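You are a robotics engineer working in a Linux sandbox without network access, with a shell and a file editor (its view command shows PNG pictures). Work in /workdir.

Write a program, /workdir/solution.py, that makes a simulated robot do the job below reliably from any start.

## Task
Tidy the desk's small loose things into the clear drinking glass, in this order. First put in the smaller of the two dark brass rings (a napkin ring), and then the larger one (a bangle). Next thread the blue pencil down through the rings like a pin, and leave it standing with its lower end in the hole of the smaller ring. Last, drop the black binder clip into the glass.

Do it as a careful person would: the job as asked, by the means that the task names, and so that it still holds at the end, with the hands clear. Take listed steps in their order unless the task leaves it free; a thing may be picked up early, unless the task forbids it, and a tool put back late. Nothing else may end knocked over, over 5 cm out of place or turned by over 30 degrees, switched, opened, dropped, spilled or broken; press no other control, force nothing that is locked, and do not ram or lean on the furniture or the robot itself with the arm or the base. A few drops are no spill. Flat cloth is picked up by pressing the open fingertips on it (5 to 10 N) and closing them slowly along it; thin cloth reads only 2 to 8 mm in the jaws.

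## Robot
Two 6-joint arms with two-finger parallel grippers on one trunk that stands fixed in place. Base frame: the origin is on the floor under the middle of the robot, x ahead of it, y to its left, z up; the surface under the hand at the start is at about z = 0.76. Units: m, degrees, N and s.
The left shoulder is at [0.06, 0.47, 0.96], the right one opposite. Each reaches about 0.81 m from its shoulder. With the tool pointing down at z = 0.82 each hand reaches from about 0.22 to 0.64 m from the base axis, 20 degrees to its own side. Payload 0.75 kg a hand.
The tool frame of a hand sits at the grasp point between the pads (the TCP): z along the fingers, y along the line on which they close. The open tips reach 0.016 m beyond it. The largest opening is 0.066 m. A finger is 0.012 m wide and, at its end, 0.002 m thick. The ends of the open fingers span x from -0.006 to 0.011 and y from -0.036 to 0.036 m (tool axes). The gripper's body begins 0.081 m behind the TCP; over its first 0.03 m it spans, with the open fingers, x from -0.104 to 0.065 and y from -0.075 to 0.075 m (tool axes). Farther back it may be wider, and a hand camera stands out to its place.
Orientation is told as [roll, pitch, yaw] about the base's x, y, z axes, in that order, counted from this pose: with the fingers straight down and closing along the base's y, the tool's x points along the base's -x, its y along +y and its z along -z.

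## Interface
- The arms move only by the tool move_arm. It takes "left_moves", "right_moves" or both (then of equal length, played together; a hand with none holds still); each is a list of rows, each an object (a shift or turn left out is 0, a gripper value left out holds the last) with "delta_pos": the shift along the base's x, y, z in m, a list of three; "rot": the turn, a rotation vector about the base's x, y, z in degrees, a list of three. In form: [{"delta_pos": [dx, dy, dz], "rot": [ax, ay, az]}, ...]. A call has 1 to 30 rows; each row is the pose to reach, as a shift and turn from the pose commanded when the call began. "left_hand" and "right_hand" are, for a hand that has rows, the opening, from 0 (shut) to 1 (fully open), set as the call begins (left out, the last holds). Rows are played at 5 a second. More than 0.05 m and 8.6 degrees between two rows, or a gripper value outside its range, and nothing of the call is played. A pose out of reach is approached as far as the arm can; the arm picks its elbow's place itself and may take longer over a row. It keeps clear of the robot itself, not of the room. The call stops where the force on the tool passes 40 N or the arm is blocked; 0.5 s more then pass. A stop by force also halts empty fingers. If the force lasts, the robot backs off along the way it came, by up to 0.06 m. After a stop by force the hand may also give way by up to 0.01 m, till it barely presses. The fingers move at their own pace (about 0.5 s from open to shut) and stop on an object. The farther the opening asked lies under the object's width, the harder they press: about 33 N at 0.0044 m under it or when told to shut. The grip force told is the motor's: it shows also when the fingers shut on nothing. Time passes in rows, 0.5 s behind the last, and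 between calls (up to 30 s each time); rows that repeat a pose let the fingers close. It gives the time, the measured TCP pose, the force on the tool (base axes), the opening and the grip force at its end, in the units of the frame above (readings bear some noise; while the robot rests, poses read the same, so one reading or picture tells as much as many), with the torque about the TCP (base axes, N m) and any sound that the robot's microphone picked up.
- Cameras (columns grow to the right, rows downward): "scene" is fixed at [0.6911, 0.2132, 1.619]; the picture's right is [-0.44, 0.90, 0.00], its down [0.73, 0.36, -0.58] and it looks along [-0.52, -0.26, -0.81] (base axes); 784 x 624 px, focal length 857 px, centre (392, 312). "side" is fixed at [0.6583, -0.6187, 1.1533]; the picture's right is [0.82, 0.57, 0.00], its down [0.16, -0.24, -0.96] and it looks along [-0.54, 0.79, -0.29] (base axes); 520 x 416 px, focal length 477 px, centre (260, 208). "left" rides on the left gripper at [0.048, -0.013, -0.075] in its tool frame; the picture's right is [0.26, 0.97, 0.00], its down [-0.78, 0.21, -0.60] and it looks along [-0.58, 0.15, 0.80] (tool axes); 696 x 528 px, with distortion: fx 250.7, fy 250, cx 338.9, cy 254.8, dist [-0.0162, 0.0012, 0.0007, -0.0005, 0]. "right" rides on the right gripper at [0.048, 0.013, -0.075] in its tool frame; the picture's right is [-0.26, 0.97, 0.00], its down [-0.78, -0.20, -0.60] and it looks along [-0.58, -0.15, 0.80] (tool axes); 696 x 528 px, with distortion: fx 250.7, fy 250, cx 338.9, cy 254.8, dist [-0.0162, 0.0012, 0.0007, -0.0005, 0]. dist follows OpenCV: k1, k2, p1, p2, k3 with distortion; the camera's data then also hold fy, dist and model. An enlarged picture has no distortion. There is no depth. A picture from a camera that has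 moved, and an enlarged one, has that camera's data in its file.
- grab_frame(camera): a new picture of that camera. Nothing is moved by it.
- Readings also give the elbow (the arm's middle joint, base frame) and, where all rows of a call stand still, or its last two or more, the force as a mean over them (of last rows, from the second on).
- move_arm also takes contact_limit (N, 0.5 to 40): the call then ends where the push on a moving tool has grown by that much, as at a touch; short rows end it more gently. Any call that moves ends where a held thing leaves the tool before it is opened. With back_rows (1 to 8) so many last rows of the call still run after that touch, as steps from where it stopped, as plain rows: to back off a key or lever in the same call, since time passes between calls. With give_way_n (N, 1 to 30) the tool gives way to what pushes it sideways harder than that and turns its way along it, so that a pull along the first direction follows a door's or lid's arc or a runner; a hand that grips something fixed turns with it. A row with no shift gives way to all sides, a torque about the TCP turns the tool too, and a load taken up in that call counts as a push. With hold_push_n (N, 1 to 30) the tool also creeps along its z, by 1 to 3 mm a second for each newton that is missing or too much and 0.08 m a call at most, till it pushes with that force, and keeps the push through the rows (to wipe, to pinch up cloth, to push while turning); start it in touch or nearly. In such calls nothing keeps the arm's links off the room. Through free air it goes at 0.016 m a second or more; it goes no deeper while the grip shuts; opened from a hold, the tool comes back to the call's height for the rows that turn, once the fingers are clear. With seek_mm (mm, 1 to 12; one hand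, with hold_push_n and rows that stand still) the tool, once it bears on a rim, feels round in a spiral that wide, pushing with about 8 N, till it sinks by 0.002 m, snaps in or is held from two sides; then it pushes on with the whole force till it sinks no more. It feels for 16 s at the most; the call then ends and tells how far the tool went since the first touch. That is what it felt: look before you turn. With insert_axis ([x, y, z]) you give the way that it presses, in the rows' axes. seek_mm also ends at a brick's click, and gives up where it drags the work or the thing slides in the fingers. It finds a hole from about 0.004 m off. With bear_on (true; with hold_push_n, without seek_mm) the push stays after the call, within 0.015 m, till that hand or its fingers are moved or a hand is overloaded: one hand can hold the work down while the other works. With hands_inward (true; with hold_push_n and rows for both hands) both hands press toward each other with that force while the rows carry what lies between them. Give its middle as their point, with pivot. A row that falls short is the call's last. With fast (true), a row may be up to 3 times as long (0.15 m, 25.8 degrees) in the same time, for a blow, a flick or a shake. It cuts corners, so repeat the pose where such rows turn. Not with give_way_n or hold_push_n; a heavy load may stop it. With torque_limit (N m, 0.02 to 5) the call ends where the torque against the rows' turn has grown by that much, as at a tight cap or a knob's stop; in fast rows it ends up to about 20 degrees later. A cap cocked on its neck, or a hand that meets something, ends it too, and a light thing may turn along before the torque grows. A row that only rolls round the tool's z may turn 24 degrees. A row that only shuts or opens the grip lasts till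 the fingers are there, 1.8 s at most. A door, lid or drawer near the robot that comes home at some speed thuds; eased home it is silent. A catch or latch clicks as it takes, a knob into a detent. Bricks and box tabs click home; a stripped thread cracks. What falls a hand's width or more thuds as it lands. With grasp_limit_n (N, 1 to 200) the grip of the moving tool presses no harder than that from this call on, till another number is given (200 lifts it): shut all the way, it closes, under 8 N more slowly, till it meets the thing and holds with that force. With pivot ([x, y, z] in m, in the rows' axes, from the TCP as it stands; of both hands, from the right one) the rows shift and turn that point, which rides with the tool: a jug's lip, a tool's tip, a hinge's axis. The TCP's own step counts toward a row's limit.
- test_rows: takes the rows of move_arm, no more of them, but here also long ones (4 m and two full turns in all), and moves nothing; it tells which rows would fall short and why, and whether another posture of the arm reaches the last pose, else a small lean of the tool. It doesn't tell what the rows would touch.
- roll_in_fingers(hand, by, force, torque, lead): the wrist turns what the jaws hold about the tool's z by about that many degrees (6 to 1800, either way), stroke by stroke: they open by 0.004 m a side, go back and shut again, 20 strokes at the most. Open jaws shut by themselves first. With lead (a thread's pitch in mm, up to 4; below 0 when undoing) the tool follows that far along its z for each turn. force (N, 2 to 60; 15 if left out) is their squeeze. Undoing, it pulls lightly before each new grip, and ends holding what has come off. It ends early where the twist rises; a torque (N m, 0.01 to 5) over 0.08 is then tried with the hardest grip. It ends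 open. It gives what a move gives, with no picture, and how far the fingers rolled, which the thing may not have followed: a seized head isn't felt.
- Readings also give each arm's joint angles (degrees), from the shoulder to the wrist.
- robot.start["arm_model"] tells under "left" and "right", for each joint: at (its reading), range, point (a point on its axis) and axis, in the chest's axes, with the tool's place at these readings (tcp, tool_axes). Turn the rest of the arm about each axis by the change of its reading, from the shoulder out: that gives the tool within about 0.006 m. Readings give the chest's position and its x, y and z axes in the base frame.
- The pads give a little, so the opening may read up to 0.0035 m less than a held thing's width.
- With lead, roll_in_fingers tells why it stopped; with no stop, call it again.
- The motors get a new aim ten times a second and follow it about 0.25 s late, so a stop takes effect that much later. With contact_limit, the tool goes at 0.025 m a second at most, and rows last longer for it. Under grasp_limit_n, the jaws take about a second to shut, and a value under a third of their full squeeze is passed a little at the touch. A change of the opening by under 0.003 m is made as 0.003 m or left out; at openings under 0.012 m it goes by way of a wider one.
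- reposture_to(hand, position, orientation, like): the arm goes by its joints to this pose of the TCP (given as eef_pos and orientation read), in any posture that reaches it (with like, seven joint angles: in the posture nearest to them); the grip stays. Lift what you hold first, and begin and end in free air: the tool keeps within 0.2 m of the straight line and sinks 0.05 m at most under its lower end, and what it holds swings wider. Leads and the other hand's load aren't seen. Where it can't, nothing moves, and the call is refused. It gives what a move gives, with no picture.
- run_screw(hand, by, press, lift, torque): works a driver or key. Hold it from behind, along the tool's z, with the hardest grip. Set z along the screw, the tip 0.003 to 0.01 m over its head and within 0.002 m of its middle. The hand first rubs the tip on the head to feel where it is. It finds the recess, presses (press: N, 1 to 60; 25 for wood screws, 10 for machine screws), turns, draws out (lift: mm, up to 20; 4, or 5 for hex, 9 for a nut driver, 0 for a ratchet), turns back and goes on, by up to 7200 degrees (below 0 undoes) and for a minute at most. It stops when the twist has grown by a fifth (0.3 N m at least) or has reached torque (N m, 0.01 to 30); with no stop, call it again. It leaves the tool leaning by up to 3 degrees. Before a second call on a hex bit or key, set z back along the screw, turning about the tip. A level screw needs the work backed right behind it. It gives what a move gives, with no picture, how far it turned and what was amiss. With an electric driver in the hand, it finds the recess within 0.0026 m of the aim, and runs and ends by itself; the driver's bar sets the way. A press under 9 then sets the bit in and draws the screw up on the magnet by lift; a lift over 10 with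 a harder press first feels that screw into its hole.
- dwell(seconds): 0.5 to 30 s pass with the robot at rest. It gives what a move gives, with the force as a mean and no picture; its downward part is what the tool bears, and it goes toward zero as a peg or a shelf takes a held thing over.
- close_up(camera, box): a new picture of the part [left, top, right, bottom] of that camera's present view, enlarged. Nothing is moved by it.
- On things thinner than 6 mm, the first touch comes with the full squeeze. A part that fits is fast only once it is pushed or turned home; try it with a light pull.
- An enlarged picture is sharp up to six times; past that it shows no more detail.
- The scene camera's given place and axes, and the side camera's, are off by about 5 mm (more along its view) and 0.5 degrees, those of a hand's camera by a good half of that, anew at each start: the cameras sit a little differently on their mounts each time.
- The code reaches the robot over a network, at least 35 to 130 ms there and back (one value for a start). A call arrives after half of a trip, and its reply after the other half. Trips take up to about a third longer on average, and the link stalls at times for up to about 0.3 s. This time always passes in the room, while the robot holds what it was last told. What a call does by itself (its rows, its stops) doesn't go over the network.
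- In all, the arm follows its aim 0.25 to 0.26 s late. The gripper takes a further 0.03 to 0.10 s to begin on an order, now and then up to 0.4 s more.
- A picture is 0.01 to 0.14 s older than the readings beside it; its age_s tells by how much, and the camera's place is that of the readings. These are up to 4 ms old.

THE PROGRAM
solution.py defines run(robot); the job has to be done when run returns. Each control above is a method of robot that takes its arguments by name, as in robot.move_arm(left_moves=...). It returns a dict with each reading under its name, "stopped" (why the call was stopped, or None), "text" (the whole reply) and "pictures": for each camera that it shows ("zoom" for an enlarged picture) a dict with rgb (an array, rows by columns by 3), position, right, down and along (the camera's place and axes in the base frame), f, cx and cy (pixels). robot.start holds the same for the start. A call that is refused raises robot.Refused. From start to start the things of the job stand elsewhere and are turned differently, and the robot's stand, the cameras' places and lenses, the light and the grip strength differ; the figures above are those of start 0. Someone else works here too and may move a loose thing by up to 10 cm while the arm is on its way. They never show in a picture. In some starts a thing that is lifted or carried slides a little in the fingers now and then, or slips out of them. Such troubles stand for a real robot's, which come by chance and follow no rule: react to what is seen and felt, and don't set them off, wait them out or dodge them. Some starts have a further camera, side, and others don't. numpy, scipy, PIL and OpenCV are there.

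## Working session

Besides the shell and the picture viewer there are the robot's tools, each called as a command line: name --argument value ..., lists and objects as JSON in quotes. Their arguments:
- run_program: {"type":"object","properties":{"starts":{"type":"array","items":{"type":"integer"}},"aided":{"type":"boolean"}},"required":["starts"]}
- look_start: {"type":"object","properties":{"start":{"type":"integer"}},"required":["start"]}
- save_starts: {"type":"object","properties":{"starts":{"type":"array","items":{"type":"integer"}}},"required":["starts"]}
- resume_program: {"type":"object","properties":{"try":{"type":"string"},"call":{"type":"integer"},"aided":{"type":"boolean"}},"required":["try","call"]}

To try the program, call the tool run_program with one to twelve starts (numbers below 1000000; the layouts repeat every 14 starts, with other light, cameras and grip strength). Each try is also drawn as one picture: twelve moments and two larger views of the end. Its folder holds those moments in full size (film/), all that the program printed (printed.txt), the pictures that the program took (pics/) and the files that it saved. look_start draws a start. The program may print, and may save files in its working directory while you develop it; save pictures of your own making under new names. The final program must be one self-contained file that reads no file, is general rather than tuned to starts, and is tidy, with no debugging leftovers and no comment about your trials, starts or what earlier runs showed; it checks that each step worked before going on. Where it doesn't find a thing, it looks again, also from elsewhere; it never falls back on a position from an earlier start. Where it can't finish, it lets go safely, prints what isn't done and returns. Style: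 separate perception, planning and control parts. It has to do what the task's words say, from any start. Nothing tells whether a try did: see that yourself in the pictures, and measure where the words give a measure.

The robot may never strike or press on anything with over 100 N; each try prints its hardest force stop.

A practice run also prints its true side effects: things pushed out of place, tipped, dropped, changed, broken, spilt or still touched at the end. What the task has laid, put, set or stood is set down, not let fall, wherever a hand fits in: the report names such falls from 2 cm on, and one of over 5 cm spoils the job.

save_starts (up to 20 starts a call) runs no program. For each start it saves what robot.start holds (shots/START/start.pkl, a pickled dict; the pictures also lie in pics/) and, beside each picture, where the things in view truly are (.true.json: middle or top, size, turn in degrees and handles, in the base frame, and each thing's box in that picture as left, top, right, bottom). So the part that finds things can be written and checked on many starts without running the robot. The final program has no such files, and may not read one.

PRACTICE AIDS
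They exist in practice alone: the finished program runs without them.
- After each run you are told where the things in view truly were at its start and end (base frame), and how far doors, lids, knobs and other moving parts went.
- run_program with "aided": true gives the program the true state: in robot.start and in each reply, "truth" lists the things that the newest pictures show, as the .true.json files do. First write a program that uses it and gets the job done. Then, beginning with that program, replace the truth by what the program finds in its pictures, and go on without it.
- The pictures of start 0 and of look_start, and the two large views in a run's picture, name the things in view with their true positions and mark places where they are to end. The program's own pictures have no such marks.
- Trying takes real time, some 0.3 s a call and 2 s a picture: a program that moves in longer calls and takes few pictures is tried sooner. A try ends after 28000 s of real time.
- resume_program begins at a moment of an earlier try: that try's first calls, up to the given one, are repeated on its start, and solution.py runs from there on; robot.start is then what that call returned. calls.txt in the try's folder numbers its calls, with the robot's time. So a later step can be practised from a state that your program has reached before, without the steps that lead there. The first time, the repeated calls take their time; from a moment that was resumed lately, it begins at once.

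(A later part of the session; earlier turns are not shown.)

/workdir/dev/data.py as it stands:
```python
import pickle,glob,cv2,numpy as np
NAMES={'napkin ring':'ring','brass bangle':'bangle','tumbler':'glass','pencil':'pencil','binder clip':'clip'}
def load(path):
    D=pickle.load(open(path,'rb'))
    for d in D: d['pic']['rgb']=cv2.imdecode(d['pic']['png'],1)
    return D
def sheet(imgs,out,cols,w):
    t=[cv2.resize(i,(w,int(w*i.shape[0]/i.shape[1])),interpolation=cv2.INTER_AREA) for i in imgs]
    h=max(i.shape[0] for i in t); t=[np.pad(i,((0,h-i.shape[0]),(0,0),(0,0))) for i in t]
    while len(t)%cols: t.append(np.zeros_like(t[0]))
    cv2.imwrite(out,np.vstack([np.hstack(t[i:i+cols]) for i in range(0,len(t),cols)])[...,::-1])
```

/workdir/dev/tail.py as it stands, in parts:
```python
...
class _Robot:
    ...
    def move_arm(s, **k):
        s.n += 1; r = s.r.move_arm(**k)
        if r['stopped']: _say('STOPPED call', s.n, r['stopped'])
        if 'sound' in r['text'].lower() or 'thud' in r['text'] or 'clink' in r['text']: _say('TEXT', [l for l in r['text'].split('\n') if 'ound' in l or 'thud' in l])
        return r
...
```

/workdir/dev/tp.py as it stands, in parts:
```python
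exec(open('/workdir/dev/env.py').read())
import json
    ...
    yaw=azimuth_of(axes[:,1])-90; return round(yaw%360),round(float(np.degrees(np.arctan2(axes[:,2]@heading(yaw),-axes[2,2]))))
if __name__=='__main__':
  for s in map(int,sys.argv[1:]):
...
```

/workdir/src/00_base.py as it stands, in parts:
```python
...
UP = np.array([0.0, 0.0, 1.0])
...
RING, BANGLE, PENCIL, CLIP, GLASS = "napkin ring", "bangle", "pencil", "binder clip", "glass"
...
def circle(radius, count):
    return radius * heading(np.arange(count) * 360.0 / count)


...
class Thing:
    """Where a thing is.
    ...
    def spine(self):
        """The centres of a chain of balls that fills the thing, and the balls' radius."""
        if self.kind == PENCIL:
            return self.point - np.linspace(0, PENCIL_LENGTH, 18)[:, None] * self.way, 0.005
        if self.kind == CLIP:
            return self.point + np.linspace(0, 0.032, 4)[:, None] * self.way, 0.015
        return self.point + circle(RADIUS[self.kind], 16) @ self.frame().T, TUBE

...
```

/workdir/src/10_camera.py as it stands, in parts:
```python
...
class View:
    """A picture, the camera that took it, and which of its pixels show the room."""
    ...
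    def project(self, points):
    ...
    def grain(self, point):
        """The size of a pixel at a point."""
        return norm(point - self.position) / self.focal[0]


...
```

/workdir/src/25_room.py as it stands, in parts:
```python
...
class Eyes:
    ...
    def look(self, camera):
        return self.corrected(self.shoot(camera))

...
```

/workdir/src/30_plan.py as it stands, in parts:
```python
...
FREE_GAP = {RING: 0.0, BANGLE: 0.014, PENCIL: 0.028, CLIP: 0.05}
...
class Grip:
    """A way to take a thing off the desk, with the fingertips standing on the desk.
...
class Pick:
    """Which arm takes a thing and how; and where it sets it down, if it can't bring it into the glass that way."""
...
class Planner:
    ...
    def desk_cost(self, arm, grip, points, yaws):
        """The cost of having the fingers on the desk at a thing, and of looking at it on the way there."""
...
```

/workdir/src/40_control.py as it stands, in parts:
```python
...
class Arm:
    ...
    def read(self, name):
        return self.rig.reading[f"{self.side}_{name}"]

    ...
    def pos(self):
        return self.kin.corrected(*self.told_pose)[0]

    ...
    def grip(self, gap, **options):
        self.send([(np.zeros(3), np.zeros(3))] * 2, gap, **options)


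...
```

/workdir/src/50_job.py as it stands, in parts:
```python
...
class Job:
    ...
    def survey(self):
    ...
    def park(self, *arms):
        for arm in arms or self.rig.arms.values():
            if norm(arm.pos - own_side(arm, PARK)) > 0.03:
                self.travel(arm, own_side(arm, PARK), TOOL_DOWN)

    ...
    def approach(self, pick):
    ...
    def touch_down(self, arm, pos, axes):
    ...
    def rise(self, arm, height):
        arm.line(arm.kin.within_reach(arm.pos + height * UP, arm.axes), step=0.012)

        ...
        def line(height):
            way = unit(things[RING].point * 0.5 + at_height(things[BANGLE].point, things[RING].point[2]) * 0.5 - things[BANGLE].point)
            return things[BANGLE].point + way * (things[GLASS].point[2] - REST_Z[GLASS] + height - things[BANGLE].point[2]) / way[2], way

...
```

run_program --starts '[1]' --aided true

```text
start 1: the program ran to its end; ended at 114 s after 67 calls; force stops 0; side effects: tumbler is still touched; jewel is still touched; picture: runs/013_start1/film.png
truly, at the start (base frame, m): napkin ring middle [0.239, -0.064, 0.766], turned 177.0 degrees; tumbler middle [0.328, 0.035, 0.806], turned 72.0 degrees; brass bangle middle [0.459, 0.037, 0.766], turned 16.0 degrees; pencil middle [0.374, 0.234, 0.764], turned -179.0 degrees; binder clip middle [0.418, -0.116, 0.768], turned 176.0 degrees; lid middle [0.575, 0.13, 0.844], turned -90.0 degrees; lid middle [0.54, 0.07, 0.799], turned -90.0 degrees; vitamin bottle middle [0.575, 0.13, 0.804], turned -90.0 degrees; letter middle [0.41, -0.345, 0.787], its own corners [[0.273, -0.268, 0.79], [0.301, -0.455, 0.77], [0.547, -0.422, 0.789], [0.518, -0.235, 0.766]], 100% lying open; stapled manual middle [0.425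, -0.31, 0.763], turned -82.0 degrees; balm jar middle [0.54, 0.07, 0.781], turned -90.0 degrees; lid middle [0.67, 0.19, 0.879], turned -90.0 degrees; usb stick middle [0.54, -0.1, 0.764], turned -20.0 degrees; monitor middle [0.7, -0.115, 0.975], turned -88.0 degrees; file folder middle [0.55, 0.402, 0.798], turned 58.0 degrees; stapled report middle [0.5, 0.42, 0.773], turned -70.0 degrees
truly, at the end (base frame, m): napkin ring middle [0.331, 0.031, 0.778], turned 2.0 degrees; tumbler middle [0.332, 0.037, 0.806], turned 67.0 degrees; brass bangle middle [0.336, 0.04, 0.85], turned 155.0 degrees; pencil middle [0.374, 0.234, 0.764], turned -179.0 degrees; binder clip middle [0.418, -0.116, 0.768], turned 176.0 degrees; lid middle [0.54, 0.07, 0.799], turned -90.0 degrees; balm jar middle [0.54, 0.07, 0.781], turned -90.0 degrees; lid middle [0.575, 0.13, 0.844], turned -90.0 degrees; usb stick middle [0.54, -0.1, 0.764], turned -20.0 degrees; vitamin bottle middle [0.575, 0.13, 0.804], turned -90.0 degrees; glasses case middle [0.65, 0.07, 0.78], turned -80.0 degrees; file folder middle [0.47, 0.45, 0.764], turned -30.0 degrees; file folder middle [0.51, 0.426, 0.781], turned 14.0 degrees; stapled report middle [0.5, 0.42, 0.773], turned -70.0 degrees; letter middle [0.55, 0.42, 0.803], its own corners [[0.374, 0.413, 0.803], [0.513, 0.248, 0.803], [0.726, 0.427, 0.803], [0.588, 0.592, 0.803]], 100% lying open; stapled report middle [0.54, 0.42, 0.79], turned -30.0 degrees
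truly, parts that move: monitor power key slides from 0 (shut) to 3 (open) mm: -0 at the start, -0 to -0 on the way, -0 at the end; keyboard enter key slides from 0 (shut) to 3 (open) mm: -0 at the start, -0 to -0 on the way, -0 at the end; keyboard print key slides from 0 (shut) to 3 (open) mm: -0 at the start, -0 to -0 on the way, -0 at the end
^^^^^^
  File "solution.py", line 1636, in run
    job.do(kind)
    ~~~~~~^^^^^^
  File "solution.py", line 1629, in do
    return (self.thread if kind == PENCIL else self.put_in)(pick)
           ~~~~~~~~~~~~~~~~~~~~~~~~~~~~~~~~~~~~~~~~~~~~~~~~^^^^^^
  File "solution.py", line 1553, in put_in
    self.check_hold(arm, kind)
    ~~~~~~~~~~~~~~~^^^^^^^^^^^
  File "solution.py", line 1667, in w
    try: r = fn(*a, **k)
             ~~^^^^^^^^^
  File "solution.py", line 1464, in check_hold
    raise Trouble(f"the {kind} is not in the fingers")
<run_path>.Trouble: the bangle is not in the fingers
```

```bash
cd /workdir; cat runs/013_start1/log.txt | cut -c1-230
```

```text
   2.3   TRUE napkin ring [0.239, -0.064, 0.766] 177.0 0
   2.3   TRUE tumbler [0.328, 0.035, 0.806] 72.0 0
   2.3   TRUE brass bangle [0.459, 0.037, 0.766] 16.0 0
   2.3   TRUE pencil [0.374, 0.234, 0.764] -179.0 0
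   2.3   TRUE binder clip [0.418, -0.116, 0.768] 176.0 0
  22.6 travel [left [0.3  0.42 1.06] yaw 0 p 0] -> None | [0.2955 0.4197 1.0651] gap 0.0660 F [12. -2.  6.]
  25.6 travel [right [ 0.3  -0.42  1.06] yaw 0 p 0] -> None | [ 0.3021 -0.4218  1.0716] gap 0.0660 F [11.  2.  7.]
  25.6   pic 0 scene
  25.6 pick [napkin ring] -> Pick(left G(napkin p0 r0 b0.0) yaw 170 c1.5 relay None) 
  35.6 travel [left [ 0.2359 -0.0619  0.886 ] yaw 170 p 0 0.0000] -> None | [ 0.2375 -0.0611  0.8887] gap 0.0000 F [-9. 24. -2.]
  35.6   pic 1 left
  35.6 thing [left napkin ring] -> <napkin [ 0.2391 -0.0602  0.7661] [0. 0. 1.] s0.75> 
  37.2   pic 2 left
  37.2 thing [left napkin ring] -> <napkin [ 0.2392 -0.0609  0.7669] [0. 0. 1.] s0.76> 
  40.9 trim [[ 0.2367 -0.0605  0.7969]] -> None | [ 0.2364 -0.0595  0.7963] gap 0.0000 F [-5. 14.  2.]
  42.9 touch_down [left [ 0.2367 -0.0605  0.7769] yaw 170 p 0] -> None | [ 0.2378 -0.0632  0.7791] gap 0.0000 F [ 0. -0.  8.]
  48.8 grip [0.0300] -> None | [ 0.2378 -0.0636  0.7793] gap 0.0138 F [-2.  1.  6.]
  48.8 check_hold [left napkin ring] -> None | [ 0.2378 -0.0636  0.7793] gap 0.0138 F [-2.  1.  6.]
  50.0 rise [left 0.0300] -> None | [ 0.2372 -0.061   0.8058] gap 0.0139 F [ 1.  0. -8.]
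  50.0 check_hold [left napkin ring] -> None | [ 0.2372 -0.061   0.8058] gap 0.0139 F [ 1.  0. -8.]
  50.0 release [left G(napkin p0 r0 b0.0)] -> Pose([0.3294 0.0357 0.822 ] yaw 0 p 0 c1.3) 
  59.5 travel [left [0.3489 0.0357 0.971 ] yaw 0 p 0] -> None | [0.3508 0.0371 0.97  ] gap 0.0141 F [ 11. -17.   0.]
  59.5 check_hold [left napkin ring] -> None | [0.3508 0.0371 0.97  ] gap 0.0141 F [ 11. -17.   0.]
  59.5   TRUE napkin ring [0.348, 0.035, 0.957] 6.0 2
  59.5   pic 3 left
  59.5 glass [left <napkin [0.3485 0.0372 0.96  ] [-0.02 -0.01  1.  ] s0.00>] -> [view 0.0023] 
  60.9 check_hold [left napkin ring] -> None | [0.348  0.0375 0.9238] gap 0.0141 F [ 0. -2.  5.]
  60.9   TRUE napkin ring [0.345, 0.036, 0.91] 6.0 2
  60.9   pic 4 left
  60.9 glass [left <napkin [0.3456 0.0374 0.9138] [-0.  0.  1.] s0.00>] -> [view 0.0001] 
  65.1 trim [[0.3315 0.0369 0.8787]] -> None | [0.3315 0.0375 0.8788] gap 0.0143 F [-10.  14.  -0.]
  68.8 trim [[0.3315 0.0369 0.8502]] -> None | [0.3315 0.0361 0.8511] gap 0.0143 F [-4.  6.  2.]
  70.5 check_hold [left napkin ring] -> None | [0.3313 0.0364 0.8253] gap 0.0143 F [ 1. -2.  6.]
  71.9 grip [0.0000] -> None | [0.331  0.0367 0.8229] gap 0.0000 F [-1.  3.  5.]
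  73.5 rise [left 0.0570] -> None | [0.3312 0.0369 0.878 ] gap 0.0000 F [ 0. -0. -8.]
  74.9   TRUE napkin ring [0.329, 0.03, 0.778] 6.0 0
  74.9   pic 5 left
  74.9 glass [left] -> [view 0.0001] 
  79.3 travel [left [0.3  0.42 1.06] yaw 0 p 0] -> None | [0.2994 0.4198 1.0741] gap 0.0000 F [10. -3.  4.]
  79.3   pic 6 scene
  79.3 fixed_views [] -> [view] 
  79.3   pic 7 scene
  79.3 pick [bangle] -> Pick(right G(bangle p-25 r0 b0.0) yaw 270 c1.8 relay None) 
  85.3 travel [right [ 0.4568 -0.0148  0.8756] yaw 270 p -25 0.0140] -> None | [ 0.448  -0.0144  0.8539] gap 0.0141 F [-16. -15.   2.]
  85.3   pic 8 right
  85.3 thing [right bangle] -> <bangle [0.4609 0.0403 0.7658] [0. 0. 1.] s0.78> 
  86.7   pic 9 right
  86.7 thing [right bangle] -> <bangle [0.4613 0.0405 0.7667] [0. 0. 1.] s0.78> 
  88.7 trim [[0.4613 0.0331 0.7966]] -> None | [0.4615 0.0331 0.7961] gap 0.0141 F [4. 4. 4.]
  90.9 touch_down [right [0.4613 0.0331 0.7766] yaw 270 p -25] -> None | [0.4605 0.0321 0.7767] gap 0.0145 F [-19. -22.  10.]
  97.5 grip [0.0500] -> None | [0.4622 0.0334 0.7824] gap 0.0422 F [12. 11.  2.]
  97.5 check_hold [right bangle] -> None | [0.4622 0.0334 0.7824] gap 0.0422 F [12. 11.  2.]
  98.8 rise [right 0.0300] -> None | [0.4612 0.0314 0.7974] gap 0.0423 F [  1.   0. -10.]
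  98.8 check_hold [right bangle] -> None | [0.4612 0.0314 0.7974] gap 0.0423 F [  1.   0. -10.]
  98.8 release [right G(bangle p-25 r0 b0.0)] -> Pose([0.3296 0.0381 0.8523] yaw 60 p 5 c0.5) 
 106.8 travel [right [0.3307 0.0395 0.9731] yaw 60 p 5] -> None | [0.3297 0.0386 0.9704] gap 0.0423 F [ 1.  2. -9.]
 106.8 check_hold [right bangle] -> None | [0.3297 0.0386 0.9704] gap 0.0423 F [ 1.  2. -9.]
 106.8   TRUE brass bangle [0.329, 0.041, 0.953] 163.0 29
 106.8   pic 10 right
 106.8 glass [right <bangle [0.3288 0.0373 0.9582] [-0.24 -0.42  0.87] s0.00>] -> [view 0.0033] 
 108.2 check_hold [right bangle] -> None | [0.336  0.0476 0.9256] gap 0.0423 F [1. 4. 7.]
 108.2   TRUE brass bangle [0.336, 0.05, 0.908] 164.0 29
 108.2   pic 11 right
 108.2 glass [right <bangle [0.3352 0.0464 0.9134] [-0.25 -0.44  0.87] s0.00>] -> [view 0.0008] 
 110.6 trim [[0.3303 0.0348 0.8942]] -> None | [0.33   0.0349 0.8947] gap 0.0423 F [ 1. -0. -9.]
 112.7 trim [[0.3303 0.0348 0.8725]] -> None | [0.3305 0.0349 0.8723] gap 0.0423 F [-1.  1.  5.]
 114.1 check_hold !! Trouble the bangle is not in the fingers
 114.1 Traceback (most recent call last):
  File "solution.py", line 1709, in run
    try: _run(_Robot(robot))
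         ~~~~^^^^^^^^^^^^^^^
  File "solution.py", line 1636, in run
    job.do(kind)
    ~~~~~~^^^^^^
  File "solution.py", line 1629, in do
    return (self.thread if kind == PENCIL else self.put_in)(pick)
           ~~~~~~~~~~~~~~~~~~~~~~~~~~~~~~~~~~~~~~~~~~~~~~~~^^^^^^
  File "solution.py", line 1553, in put_in
    self.check_hold(arm, kind)
    ~~~~~~~~~~~~~~~^^^^^^^^^^^
  File "solution.py", line 1667, in w
    try: r = fn(*a, **k)
             ~~^^^^^^^^^
  File "solution.py", line 1464, in check_hold
    raise Trouble(f"the {kind} is not in the fingers")
<run_path>.Trouble: the bangle is not in the fingers

 114.1 END [<glass [0.3296 0.0335 0.8494] [0. 0. 1.] s0.77> <binder [ 0.4187 -0.0987  0.766 ] [-0.12 -0.99  0.  ] s0.65> <napkin [0.3299 0.0296 0.7772] [0. 0. 1.] s0.77> <bangle [0.4613 0.0405 0.7667] [0. 0. 1.] s0.78> <pencil [0.
```

View /workdir/runs/013_start1/film.png

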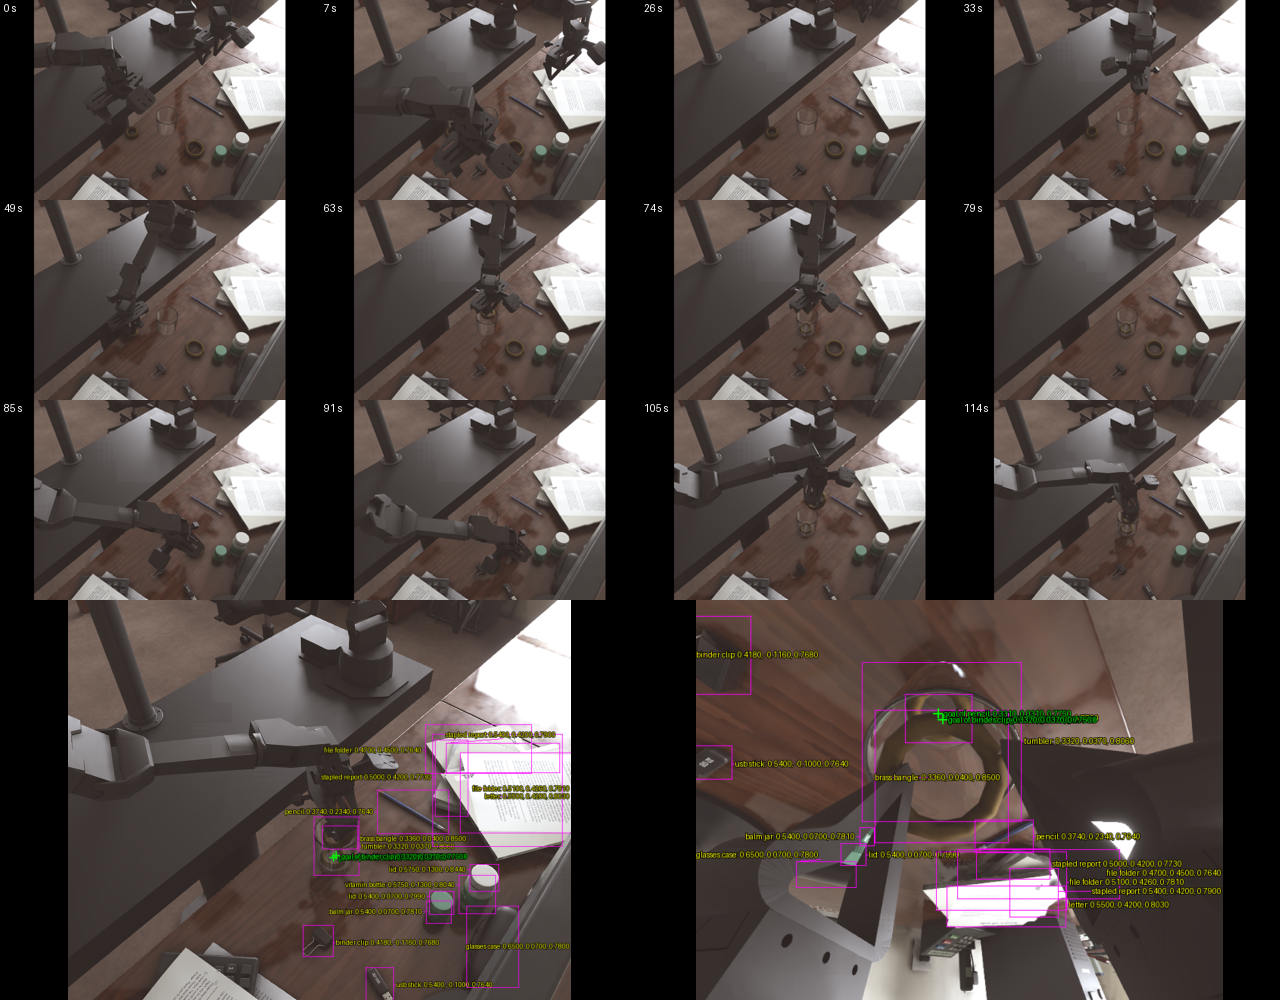

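```bash
cd /workdir; sed -n 20,68p runs/013_start1/calls.txt | tr '\n' ';'; echo; tail -60 runs/011_start4/solution.py | cut -c1-200; cut -c1-200 runs/011_start4/printed.txt | head -50
```

```text
20 39.2 s move_arm;21 40.1 s move_arm;22 40.9 s move_arm;23 42.1 s move_arm;24 42.9 s move_arm;25 48.8 s move_arm;26 50.0 s move_arm;27 56.2 s move_arm;28 59.5 s move_arm;29 59.6 s grab_frame;30 60.9 s move_arm;31 61.0 s grab_frame;32 62.7 s move_arm;33 63.5 s move_arm;34 64.3 s move_arm;35 65.1 s move_arm;36 66.3 s move_arm;37 67.2 s move_arm;38 68.0 s move_arm;39 68.8 s move_arm;40 70.5 s move_arm;41 71.9 s move_arm;42 73.5 s move_arm;43 74.9 s move_arm;44 75.0 s grab_frame;45 79.3 s move_arm;46 79.4 s grab_frame;47 79.9 s grab_frame;48 85.3 s move_arm;49 85.4 s grab_frame;50 86.7 s move_arm;51 86.8 s grab_frame;52 87.9 s move_arm;53 88.7 s move_arm;54 90.0 s move_arm;55 90.9 s move_arm;56 97.5 s move_arm;57 98.8 s move_arm;58 105.0 s move_arm;59 106.8 s move_arm;60 106.9 s grab_frame;61 108.2 s move_arm;62 108.3 s grab_frame;63 109.8 s move_arm;64 110.6 s move_arm;65 111.8 s move_arm;66 112.7 s move_arm;67 114.1 s move_arm;
exec(open('/workdir/src/00_base.py').read()); exec(open('/workdir/src/40_control.py').read())
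np.set_printoptions(precision=4,suppress=True,linewidth=200)
def thing(r,n):
    for t in r['truth']:
        if t['name']==n: return t
def tool(az,lean,flip=False):
    # tool points toward azimuth az by lean
    return turn([0,0,az])@turn([0,-lean,0])@(turn([0,0,180]) if flip else np.eye(3))@TOOL_DOWN
def run(robot):
    rig=Rig(robot); L,Rr=rig.arms.values()
    g=np.array(thing(robot.start,'tumbler')['centre'])
    A,B=(Rr,L)
    B.line(np.array([0.25,0.35*np.sign(B.pos[1]),1.05]),TOOL_DOWN)
    name='brass bangle'
    t=thing(robot.start,name); b=np.array(t['centre'])
    def look():
        r=robot.grab_frame(camera=A.side); t=thing(r,name); gl=thing(r,'tumbler'); return t,gl
    errs=[]
    def go(p,R=None,**k):
        assert A.kin.stretch(p,A.axes if R is None else R)<0.985
        A.line(p,R,**k); e=norm(A.pos-p); A.trim(p); errs.append((e,norm(A.pos-p)))
    az=azimuth_of(b-A.kin.shoulder)
    az=t['yaw']+15+30*round((az-t['yaw']-15)/30)
    R=tool(az,0)
    A.line(at_height(b,0.92),R,gap=0.02)
    p=at_height(b,0.766)-R[:,2]*0.011
    go(p+[0,0,0.015],R)
    for i in range(14):
        z0=A.pos[2]; A.line(at_height(p,z0-0.002))
        if z0-A.pos[2]<0.0006 and A.pos[2]<0.783: break
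    A.grip(0.05); print('gap',A.gap,A.pos)
    A.line(A.pos+[0,0,0.02],step=0.005)
    A.line(at_height(b,0.92))
    az=azimuth_of(g-A.kin.shoulder)
    for k in range(9):
        R=tool(az-14+k*3.5,30)
        go(at_height(g,0.90),R)
        t,gl=look(); off=np.array(t['centre'])-A.pos; g=np.array(gl['centre'])
        for h in (0.022,0.012,0.005):
            go(at_height(g,0.852+h)-off)
        t,gl=look(); s=f"{k} held {t['centre']} {t['tilt']} {t['yaw']}"
        A.grip(0.025)
        t,gl=look(); print(s,'->',t['centre'],t['tilt'],t['yaw'],'glass',gl['centre'],gl['yaw'])
        c=np.array(t['centre'])
        go(c-off-R[:,2]*0.01)
        go(c-off)
        A.grip(0.05)
        A.line(A.pos+[0,0,0.03],step=0.005)
    e=np.array(errs)*1000; print(np.percentile(e,[50,80,95,100],axis=0).T)
gap 0.0349 [ 0.3709 -0.0067  0.7771]
0 held [0.331, 0.101, 0.857] 31 -113.0 -> [0.331, 0.101, 0.832] 61 -108.0 glass [0.33, 0.1, 0.806] -90.0
1 held [0.326, 0.1, 0.856] 42 -104.0 -> [0.327, 0.101, 0.835] 42 -108.0 glass [0.327, 0.101, 0.806] -78.0
2 held [0.33, 0.101, 0.835] 44 -112.0 -> [0.33, 0.101, 0.835] 44 -112.0 glass [0.329, 0.1, 0.806] -78.0
3 held [0.33, 0.101, 0.835] 44 -112.0 -> [0.33, 0.101, 0.835] 44 -112.0 glass [0.329, 0.1, 0.806] -78.0
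4 held [0.33, 0.101, 0.835] 44 -112.0 -> [0.33, 0.101, 0.835] 44 -112.0 glass [0.329, 0.1, 0.806] -78.0
5 held [0.33, 0.101, 0.835] 44 -112.0 -> [0.33, 0.101, 0.835] 44 -112.0 glass [0.329, 0.1, 0.806] -78.0
6 held [0.33, 0.101, 0.835] 44 -112.0 -> [0.33, 0.101, 0.835] 44 -112.0 glass [0.329, 0.1, 0.806] -78.0
7 held [0.33, 0.101, 0.835] 44 -112.0 -> [0.33, 0.101, 0.835] 44 -112.0 glass [0.329, 0.1, 0.806] -78.0
8 held [0.33, 0.101, 0.835] 44 -112.0 -> [0.33, 0.101, 0.835] 44 -112.0 glass [0.329, 0.1, 0.806] -78.0
[[2.1448 3.005  3.9344 5.5669]
 [1.0296 1.774  2.0987 4.777 ]]
```

```bash
cd /workdir; cat > dev/rec.py <<'E'
exec(open('/workdir/dev/env.py').read())
def rec(run):
    R=pickle.load(open(glob.glob(f'/workdir/runs/{run}*/rec.pkl')[0],'rb'))
    for r in R:
        v=View.__new__(View); v.__dict__.update(r['view']); r['raw']=cv2.imdecode(v.rgb,1); v.rgb=r['raw']*r['gains']; v.clear=cv2.imdecode(v.clear,0).astype(np.float32); r['view']=v
        r['things']={k:Thing(k,*x) for k,x in r['things'].items()}
    return R
def crop(r,centre=None,half=0.08,draw=(),size=400,gain=1.0):
    v=r['view']; c=r['things'][GLASS].point if centre is None else centre
    p=v.project(c); h=half/v.grain(c)*(1.0 if r['cam'] in('scene','side') else 1.15); k=size/2/h
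    im=cv2.warpAffine(np.clip(r['raw']*gain,0,255).astype(np.uint8),np.array([[k,0,size/2-k*p[0]],[0,k,size/2-k*p[1]]]),(size,size),flags=cv2.INTER_CUBIC)
    for t in draw:
        for q in v.project(t.spine()[0] if isinstance(t,Thing) else t): cv2.circle(im,tuple(((q-p)*k+size/2).round().astype(int).tolist()),1,(0,255,0),-1)
    return im
if __name__=='__main__':
    R=rec(sys.argv[1]); ims=[]
    for i in map(int,sys.argv[2:]):
        r=R[i]; im=r['raw'].copy() if r['cam']!='scene' else crop(r,half=0.12,size=528); im=np.clip(im*1.4,0,255).astype(np.uint8); cv2.putText(im,f"{i} {r['cam']}",(5,22),0,0.8,(255,255,0),2); ims.append(im)
    sheet(ims,'/workdir/v/a.png',min(len(ims),3),520)
E
python dev/rec.py 013_start1 3 4 5 9 10 11
```

```text
(no output)
```

View /workdir/v/a.png

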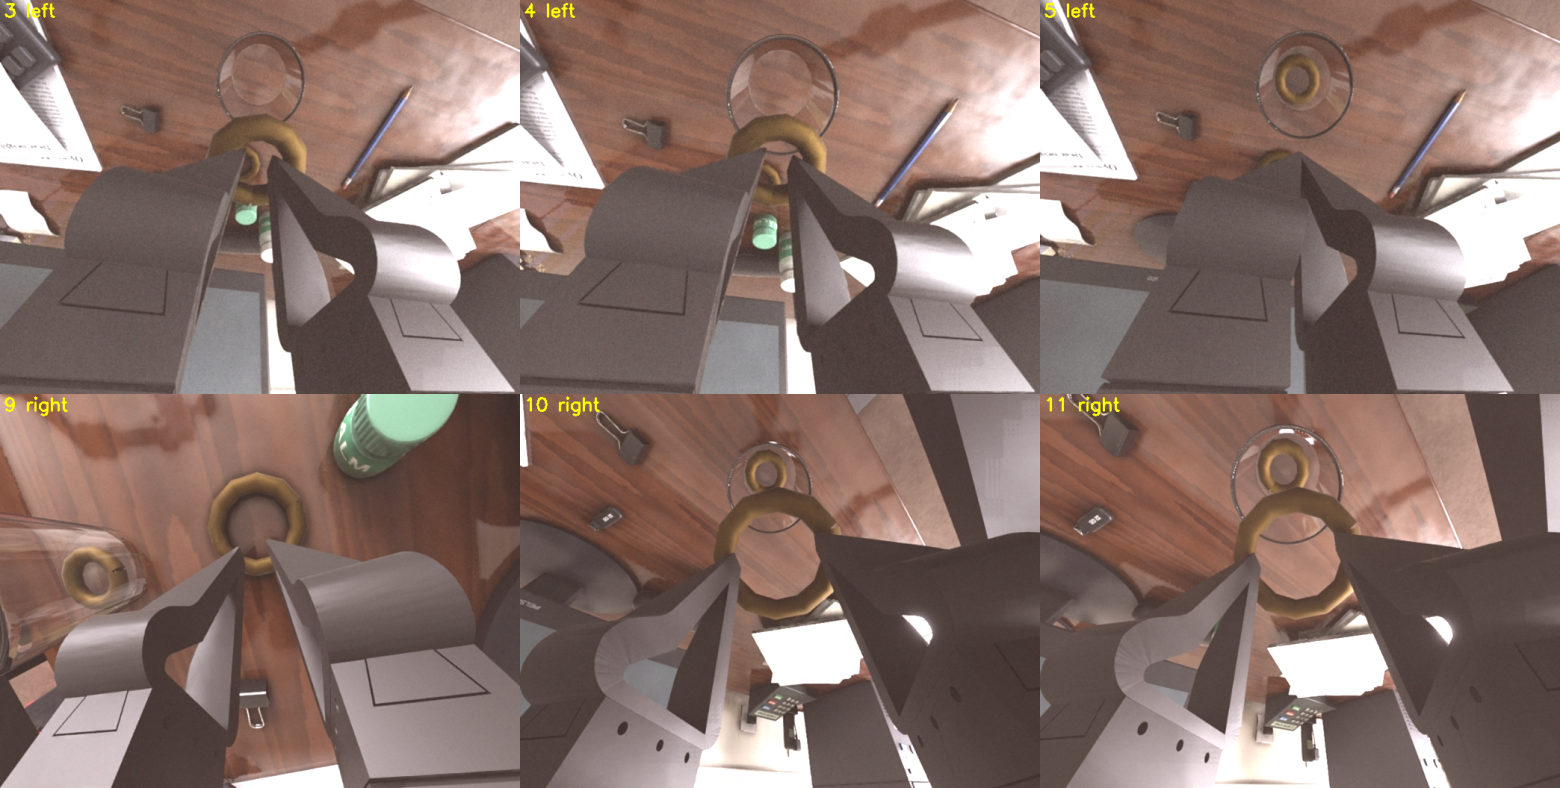

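```bash
cd /workdir; cat > solution.py <<'E'
import numpy as np
def run(robot):
    def show(tag,r): print(tag,r['clock'],r['right_eef_pos'],r['right_orientation'],r['right_finger_gap'],r['right_finger_force'],r['right_wrist_force'],r['right_joint angles'],r['stopped'])
    show('start',robot.start); print(list(robot.start))
    z=[{'delta_pos':[0,0,0]}]
    r=robot.move_arm(right_moves=z); show('still',r)
    r=robot.move_arm(right_moves=z,right_hand=0.030/0.066); show('30',r)
    r=robot.move_arm(right_moves=z,right_hand=0.05/0.066,grasp_limit_n=10); show('50 lim10',r); print(r['text'])
    r=robot.move_arm(right_moves=z); show('still',r)
    r=robot.move_arm(right_moves=z,right_hand=0.05/0.066,grasp_limit_n=200); show('50 lim200',r)
    r=robot.move_arm(right_moves=z*2); show('still',r)
E
```

```text
(no output)
```

resume_program --try "013_start1" --call 55 --aided true

```text
start 1: the program ran to its end; ended at 102 s after 6 calls; force stops 0; side effects: jewel is still touched; picture: runs/014_start1/film.png
truly, at the start (base frame, m): napkin ring middle [0.239, -0.064, 0.766], turned 177.0 degrees; tumbler middle [0.328, 0.035, 0.806], turned 72.0 degrees; brass bangle middle [0.459, 0.037, 0.766], turned 16.0 degrees; pencil middle [0.374, 0.234, 0.764], turned -179.0 degrees; binder clip middle [0.418, -0.116, 0.768], turned 176.0 degrees; lid middle [0.575, 0.13, 0.844], turned -90.0 degrees; lid middle [0.54, 0.07, 0.799], turned -90.0 degrees; vitamin bottle middle [0.575, 0.13, 0.804], turned -90.0 degrees; letter middle [0.41, -0.345, 0.787], its own corners [[0.273, -0.268, 0.79], [0.301, -0.455, 0.77], [0.547, -0.422, 0.789], [0.518, -0.235, 0.766]], 100% lying open; stapled manual middle [0.425, -0.31, 0.763], turned -82.0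 degrees; balm jar middle [0.54, 0.07, 0.781], turned -90.0 degrees; lid middle [0.67, 0.19, 0.879], turned -90.0 degrees; usb stick middle [0.54, -0.1, 0.764], turned -20.0 degrees; monitor middle [0.7, -0.115, 0.975], turned -88.0 degrees; file folder middle [0.55, 0.402, 0.798], turned 58.0 degrees; stapled report middle [0.5, 0.42, 0.773], turned -70.0 degrees
truly, at the end (base frame, m): napkin ring middle [0.329, 0.03, 0.778], turned 6.0 degrees; tumbler middle [0.328, 0.035, 0.806], turned 72.0 degrees; brass bangle middle [0.46, 0.039, 0.767], turned 16.0 degrees; pencil middle [0.374, 0.234, 0.764], turned -179.0 degrees; binder clip middle [0.418, -0.116, 0.768], turned 176.0 degrees; balm jar middle [0.54, 0.07, 0.781], turned -90.0 degrees; lid middle [0.54, 0.07, 0.799], turned -90.0 degrees; vitamin bottle middle [0.575, 0.13, 0.804], turned -90.0 degrees; usb stick middle [0.54, -0.1, 0.764], turned -20.0 degrees; lid middle [0.575, 0.13, 0.844], turned -90.0 degrees; glasses case middle [0.65, 0.07, 0.78], turned -80.0 degrees; ink bottle middle [0.67, 0.19, 0.821], turned -90.0 degrees; lid middle [0.67, 0.19, 0.879], turned -90.0 degrees; monitor middle [0.7, -0.115, 0.975], turned -88.0 degrees; stapled manual middle [0.425, -0.31, 0.763], turned -82.0 degrees; file folder middle [0.47, 0.45, 0.764], turned -30.0 degrees
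truly, parts that move: monitor power key slides from 0 (shut) to 3 (open) mm: -0 at the start, -0 to -0 on the way, -0 at the end; keyboard print key slides from 0 (shut) to 3 (open) mm: -0 at the start, -0 to -0 on the way, -0 at the end; keyboard sleep key slides from 0 (shut) to 3 (open) mm: -0 at the start, -0 to -0 on the way, -0 at the end
start 90.9 [0.459, 0.0302, 0.7771] [-0.5, 25.5, -90.5] 0.0145 0.9 [-18.0, -20.9, 9.4] [46.0, 61.2, 0.0, 47.3, 21.8, 54.8, 126.2] None
['stopped', 'text', 'clock', 'left_eef_pos', 'left_orientation', 'left_wrist_force', 'left_moment', 'left_finger_gap', 'left_finger_force', 'left_joint angles', 'left_elbow', 'right_eef_pos', 'right_orientation', 'right_wrist_force', 'right_moment', 'right_finger_gap', 'right_finger_force', 'right_joint angles', 'right_elbow', "right joints allow a turn about the tool's z of", 'chest position', 'chest axes', 'truth', 'pictures', 'arm_model']
still 91.7 [0.4591, 0.0303, 0.7771] [-0.5, 25.5, -90.5] 0.0145 1.5 [-17.8, -18.8, 9.3] [46.0, 61.2, 0.0, 47.3, 21.8, 54.8, 126.2] None
30 93.5 [0.4586, 0.0304, 0.7774] [-0.8, 25.4, -90.7] 0.0301 0.0 [-2.0, -2.5, -0.1] [46.0, 61.2, 0.0, 47.2, 21.8, 55.1, 126.5] None
50 lim10 99.2 [0.4602, 0.0322, 0.7829] [-0.2, 26.0, -90.5] 0.0415 0.0 [-4.9, -4.2, 2.4] [46.0, 60.7, 0.0, 47.2, 21.8, 54.7, 126.5] None
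clock: 99.2
left_eef_pos: [0.2978, 0.4228, 1.0705]
left_orientation: [-0.9, -1.1, 4.0]
left_wrist_force: [4.4, -0.7, 0.2]
left_mean force: [5.07, -0.5, 0.6]
left_moment: [-0.03, 0.04, -0.04]
left_finger_gap: 0.0
left_finger_force: 26.3
left_joint angles: [10.7, -22.9, 0.0, 110.9, 0.6, 90.8, 14.7]
left_elbow: [-0.0009, 0.4819, 1.2598]
right_eef_pos: [0.4602, 0.0322, 0.7829]
right_orientation: [-0.2, 26.0, -90.5]
right_wrist_force: [-4.9, -4.2, 2.4]
right_mean force: [-4.0, -3.9, 2.05]
right_moment: [0.17, -0.09, -0.1]
right_finger_gap: 0.0415
right_finger_force: 0.0
right_joint angles: [46.0, 60.7, 0.0, 47.2, 21.8, 54.7, 126.5]
right_elbow: [0.2622, -0.2609, 1.055]
right joints allow a turn about the tool's z of: [40.0, -300.0]
chest position: [-0.0001, -0.0001, 0.9598]
chest axes: [[1.0, 0.0, 0.0], [0.0, 1.0, 0.0], [0.0, 0.0, 1.0]]
still 100.0 [0.4602, 0.0322, 0.7829] [-0.2, 26.0, -90.5] 0.0415 0.0 [-4.0, -3.1, 2.1] [46.0, 60.7, 0.0, 47.2, 21.8, 54.7, 126.5] None
50 lim200 100.8 [0.4602, 0.0322, 0.7829] [-0.2, 26.0, -90.5] 0.0415 0.1 [-3.1, -4.4, 2.1] [46.0, 60.7, 0.0, 47.2, 21.8, 54.7, 126.5] None
still 101.8 [0.4602, 0.0322, 0.7829] [-0.2, 26.0, -90.5] 0.0415 0.0 [-3.7, -2.3, 3.0] [46.0, 60.7, 0.0, 47.2, 21.8, 54.7, 126.5] None
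```

```bash
cd /workdir; cat > dev/x1.py <<'E'

def _run(robot):
    job=Job(robot); job.survey(); job.park()
    arm=job.rig.arms['right']
    for kind,name,cases in ((BANGLE,'brass bangle',[(0,.05),(-12,.05),(12,.05),(-25,.05),(25,.05),(-25,.039),(25,.039),(0,.039)]),(RING,'napkin ring',[(0,.03),(-12,.03),(12,.03),(-22,.03),(22,.03),(22,.018),(0,.018)])):
        for pitch,sq in cases:
            g=Grip(kind,pitch); yaws=np.arange(0,360,10.); c=job.planner.desk_cost(arm,g,job.room.things[kind].point,yaws)+((yaws-320+180)%360-180)**2/3000
            p=Pick(arm,g,yaws[np.argmin(c)])
            try: pos,axes=job.approach(p)
            except Trouble as e: pos,axes=job.approach(p)
            job.touch_down(arm,pos,axes); z=arm.pos[2]; t=job.rig.reading['clock']
            arm.grip(sq); s=f"{kind[:4]} p{pitch} sq{sq} yaw{p.yaw:.0f} touch {1000*(z-pos[2]):.1f} rise {1000*(arm.pos[2]-z):.1f} dt {job.rig.reading['clock']-t:.1f} gap {arm.gap}"
            job.rise(arm,0.015); job.eyes.look('right'); s+=f" lifted gap {arm.gap} {_truth[name]} tcp {arm.pos[2]:.3f}"
            arm.line(arm.pos-0.012*UP); arm.grip(FREE_GAP[kind]); job.rise(arm,0.03); print(s)
E
cat src/*.py dev/tail.py dev/x1.py > solution.py
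```

```text
(no output)
```

run_program --starts '[12]' --aided true

```text
start 12: the program ran to its end; ended at 122 s after 84 calls; force stops 0; side effects: jewel is still touched; picture: runs/015_start12/film.png
truly, at the start (base frame, m): napkin ring middle [0.303, -0.093, 0.766], turned 61.0 degrees; tumbler middle [0.33, 0.1, 0.806], turned -90.0 degrees; brass bangle middle [0.435, -0.122, 0.766], turned -7.0 degrees; pencil middle [0.25, 0.35, 0.764], turned 85.0 degrees; binder clip middle [0.438, 0.054, 0.768], turned -98.0 degrees; lid middle [0.575, 0.13, 0.844], turned -90.0 degrees; lid middle [0.54, 0.07, 0.799], turned -90.0 degrees; vitamin bottle middle [0.575, 0.13, 0.804], turned -90.0 degrees; balm jar middle [0.54, 0.07, 0.781], turned -90.0 degrees; usb stick middle [0.54, -0.1, 0.764], turned -20.0 degrees; monitor middle [0.7, -0.115, 0.975], turned -88.0 degrees; lid middle [0.67, 0.19, 0.879], turned -90.0 degrees; letter middle [0.41, -0.345, 0.787], its own corners [[0.273, -0.268, 0.79], [0.301, -0.455, 0.77], [0.547, -0.422, 0.789], [0.518, -0.235, 0.766]], 100% lying open; stapled manual middle [0.425, -0.31, 0.763], turned -82.0 degrees; file folder middle [0.55, 0.402, 0.798], turned 58.0 degrees
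truly, at the end (base frame, m): napkin ring middle [0.303, -0.093, 0.766], turned 61.0 degrees; tumbler middle [0.33, 0.1, 0.806], turned -90.0 degrees; brass bangle middle [0.406, -0.077, 0.868], turned 24.0 degrees; pencil middle [0.25, 0.35, 0.764], turned 85.0 degrees; binder clip middle [0.438, 0.054, 0.768], turned -98.0 degrees; usb stick middle [0.54, -0.1, 0.764], turned -20.0 degrees; lid middle [0.54, 0.07, 0.799], turned -90.0 degrees; balm jar middle [0.54, 0.07, 0.781], turned -90.0 degrees; stapled manual middle [0.425, -0.31, 0.763], turned -82.0 degrees; lid middle [0.575, 0.13, 0.844], turned -90.0 degrees; vitamin bottle middle [0.575, 0.13, 0.804], turned -90.0 degrees; letter middle [0.41, -0.345, 0.787], its own corners [[0.273, -0.268, 0.79], [0.301, -0.455, 0.77], [0.547, -0.422, 0.789], [0.518, -0.235, 0.766]], 100% lying open; glasses case middle [0.65, 0.07, 0.78], turned -80.0 degrees; monitor middle [0.7, -0.115, 0.975], turned -88.0 degrees; file folder middle [0.47, 0.45, 0.764], turned -30.0 degrees; file folder middle [0.51, 0.426, 0.781], turned 14.0 degrees
truly, parts that move: monitor power key slides from 0 (shut) to 3 (open) mm: -0 at the start, -0 to -0 on the way, -0 at the end; keyboard enter key slides from 0 (shut) to 3 (open) mm: -0 at the start, -0 to -0 on the way, -0 at the end; keyboard print key slides from 0 (shut) to 3 (open) mm: -0 at the start, -0 to -0 on the way, -0 at the end
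bang p0 sq0.05 yaw320 touch 1.8 rise 0.4 dt 5.8 gap 0.0339 lifted gap 0.0339 ([0.435, -0.122, 0.773], -8.0, 0) tcp 0.782
bang p-12 sq0.05 yaw310 touch -0.2 rise 0.3 dt 5.8 gap 0.0363 lifted gap 0.0363 ([0.437, -0.118, 0.772], -7.0, 0) tcp 0.781
bang p12 sq0.05 yaw320 touch 1.9 rise 0.2 dt 5.8 gap 0.0336 lifted gap 0.0336 ([0.439, -0.116, 0.769], -8.0, 1) tcp 0.780
bang p-25 sq0.05 yaw300 touch -2.1 rise 1.5 dt 5.8 gap 0.0378 lifted gap 0.0378 ([0.445, -0.114, 0.77], -9.0, 1) tcp 0.780
ch
    raise Trouble(f"the {kind} is not where it was")
<run_path>.Trouble: the bangle is not where it was

During handling of the above exception, another exception occurred:

Traceback (most recent call last):
  File "solution.py", line 1709, in run
    try: _run(_Robot(robot))
         ~~~~^^^^^^^^^^^^^^^
  File "solution.py", line 1728, in _run
    except Trouble as e: pos,axes=job.approach(p)
                                  ~~~~~~~~~~~~^^^
  File "solution.py", line 1478, in approach
    raise Trouble(f"the {kind} is not where it was")
<run_path>.Trouble: the bangle is not where it was
```

```bash
cd /workdir; grep -v -e pic -e travel runs/015_start12/log.txt | sed -n 6,75p | cut -c1-170
```

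```text
  32.4 thing [right bangle] -> <bangle [ 0.4349 -0.1224  0.7635] [0. 0. 1.] s0.77> 
  33.7 thing [right bangle] -> <bangle [ 0.4359 -0.1237  0.7632] [0. 0. 1.] s0.78> 
  37.1 trim [[ 0.4378 -0.1253  0.7932]] -> None | [ 0.4384 -0.1251  0.7937] gap 0.0141 F [-17. -16.   2.]
  39.0 touch_down [right [ 0.4378 -0.1253  0.7732] yaw 320 p 0] -> None | [ 0.4383 -0.1253  0.7751] gap 0.0135 F [ 1.  2. 12.]
  44.8 grip [0.0500] -> None | [ 0.4382 -0.1264  0.7755] gap 0.0339 F [ 4.  3. 14.]
  45.7 rise [right 0.0150] -> None | [ 0.4371 -0.1274  0.782 ] gap 0.0339 F [-2. -2. -9.]
  45.7   TRUE brass bangle [0.435, -0.122, 0.773] -8.0 0
  47.9 grip [0.0140] -> None | [ 0.4394 -0.1251  0.775 ] gap 0.0144 F [5. 2. 7.]
  49.1 rise [right 0.0300] -> None | [ 0.4383 -0.1263  0.8015] gap 0.0141 F [-2. -2. -9.]
  54.7   TRUE brass bangle [0.437, -0.12, 0.766] -8.0 0
  54.7 thing [right bangle] -> <bangle [ 0.435  -0.1171  0.764 ] [0. 0. 1.] s0.77> 
  56.2 thing [right bangle] -> <bangle [ 0.4364 -0.1197  0.7647] [0. 0. 1.] s0.78> 
  59.6 trim [[ 0.4394 -0.1233  0.795 ]] -> None | [ 0.4412 -0.1236  0.7966] gap 0.0141 F [-18. -13.   2.]
  62.3 touch_down [right [ 0.4394 -0.1233  0.775 ] yaw 310 p -12] -> None | [ 0.442  -0.123   0.7749] gap 0.0132 F [ 3.  1. 12.]
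  68.1 grip [0.0500] -> None | [ 0.4405 -0.1236  0.7752] gap 0.0363 F [-3. -3. 13.]
  69.0 rise [right 0.0150] -> None | [ 0.4393 -0.124   0.7807] gap 0.0363 F [ -2.  -2. -10.]
  69.0   TRUE brass bangle [0.437, -0.118, 0.772] -7.0 0
  71.2 grip [0.0140] -> None | [ 0.4423 -0.1219  0.7748] gap 0.0147 F [3. 1. 7.]
  72.4 rise [right 0.0300] -> None | [ 0.4406 -0.1227  0.7988] gap 0.0144 F [-2. -3. -9.]
  74.8   TRUE brass bangle [0.439, -0.117, 0.766] -7.0 0
  74.8 thing [right bangle] -> <bangle [ 0.4402 -0.1197  0.7623] [0. 0. 1.] s0.76> 
  76.3 thing [right bangle] -> <bangle [ 0.4417 -0.1204  0.7638] [0. 0. 1.] s0.77> 
  79.6 trim [[ 0.4419 -0.1205  0.7952]] -> None | [ 0.4417 -0.1194  0.7961] gap 0.0144 F [-15. -16.   2.]
  82.3 touch_down [right [ 0.4419 -0.1205  0.7752] yaw 320 p 12] -> None | [ 0.4431 -0.1197  0.7771] gap 0.0144 F [-2.  1. 16.]
  88.1 grip [0.0500] -> None | [ 0.4455 -0.1173  0.7773] gap 0.0336 F [ 5.  7. 13.]
  89.0 rise [right 0.0150] -> None | [ 0.4419 -0.1215  0.7796] gap 0.0336 F [ -2.  -1. -10.]
  89.0   TRUE brass bangle [0.439, -0.116, 0.769] -8.0 1
  91.4 grip [0.0140] -> None | [ 0.4444 -0.1206  0.7771] gap 0.0159 F [-11. -10.  12.]
  92.6 rise [right 0.0300] -> None | [ 0.4432 -0.1202  0.7991] gap 0.0141 F [ 1.  1. -9.]
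 100.0   TRUE brass bangle [0.442, -0.114, 0.766] -8.0 0
 100.0 thing [right bangle] -> <bangle [ 0.4401 -0.108   0.7677] [0. 0. 1.] s0.75> 
 101.4 thing [right bangle] -> <bangle [ 0.441  -0.111   0.7667] [0. 0. 1.] s0.77> 
 104.8 trim [[ 0.4447 -0.1174  0.7966]] -> None | [ 0.445  -0.1181  0.7956] gap 0.0141 F [-15. -10.   2.]
 107.5 touch_down [right [ 0.4447 -0.1174  0.7766] yaw 300 p -25] -> None | [ 0.4467 -0.1166  0.7746] gap 0.0132 F [ 4.  0. 10.]
 113.3 grip [0.0500] -> None | [ 0.4459 -0.1154  0.7761] gap 0.0378 F [-9. -8. 11.]
 114.2 rise [right 0.0150] -> None | [ 0.4446 -0.1174  0.78  ] gap 0.0378 F [ -2.  -1. -10.]
 114.2   TRUE brass bangle [0.445, -0.114, 0.77] -9.0 1
 116.0 grip [0.0140] -> None | [ 0.4467 -0.1147  0.7765] gap 0.0375 F [-0. -1.  8.]
 117.2 rise [right 0.0300] -> None | [ 0.4458 -0.1167  0.8   ] gap 0.0372 F [  3.   2. -10.]
 120.8   TRUE brass bangle [0.404, -0.079, 0.871] 24.0 48
 120.8 thing [right bangle] -> None 
 121.7   TRUE brass bangle [0.406, -0.077, 0.868] 24.0 48
 121.7 thing [right bangle] -> None 
 121.7 Traceback (most recent call last):
  File "solution.py", line 1727, in _run
    try: pos,axes=job.approach(p)
                  ~~~~~~~~~~~~^^^
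  File "solution.py", line 1478, in approach
    raise Trouble(f"the {kind} is not where it was")
<run_path>.Trouble: the bangle is not where it was

During handling of the above exception, another exception occurred:

Traceback (most recent call last):
  File "solution.py", line 1709, in run
    try: _run(_Robot(robot))
         ~~~~^^^^^^^^^^^^^^^
  File "solution.py", line 1728, in _run
    except Trouble as e: pos,axes=job.approach(p)
                                  ~~~~~~~~~~~~^^^
  File "solution.py", line 1478, in approach
    raise Trouble(f"the {kind} is not where it was")
<run_path>.Trouble: the bangle is not where it was

 121.7 END [<glass [0.3298 0.1013 0.851 ] [0. 0. 1.] s0.71> <binder [0.4239 0.0587 0.766 ] [ 0.98 -0.21  0.  ] s0.68> <bangle [ 0.441  -0.111   0.7667] [0. 0. 1.] s0.77> 
```

```bash
cd /workdir; grep -e travel runs/015_start12/log.txt | tail -4 | cut -c1-170; tail -12 runs/015_start12/calls.txt | tr '\n' ';'; grep pic runs/015_start12/log.txt | tail -4; python dev/rec.py 015_start12 11 12 13
```

```text
  74.8 travel [right [ 0.419  -0.1051  0.8837] yaw 320 p 12 0.0140] -> None | [ 0.4196 -0.1036  0.8869] gap 0.0144 F [14. 17. -3.]
 100.0 travel [right [ 0.4687 -0.167   0.8734] yaw 300 p -25 0.0140] -> None | [ 0.4684 -0.167   0.873 ] gap 0.0141 F [4. 2. 6.]
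 120.8 travel [right [ 0.4033 -0.0793  0.8784] yaw 320 p 25 0.0140] -> None | [ 0.402  -0.0799  0.8806] gap 0.0372 F [-5. -8.  1.]
 121.7 travel [right [ 0.4033 -0.0793  0.8784] yaw 320 p 25 0.0140] -> None | [ 0.4041 -0.0783  0.8782] gap 0.0372 F [-2. -6.  3.]
73 106.7 s move_arm;74 107.5 s move_arm;75 113.3 s move_arm;76 114.2 s move_arm;77 114.3 s grab_frame;78 115.0 s move_arm;79 116.0 s move_arm;80 117.2 s move_arm;81 120.8 s move_arm;82 120.8 s grab_frame;83 121.7 s move_arm;84 121.8 s grab_frame; 101.4   pic 10 right
 114.2   pic 11 right
 120.8   pic 12 right
 121.7   pic 13 right
```

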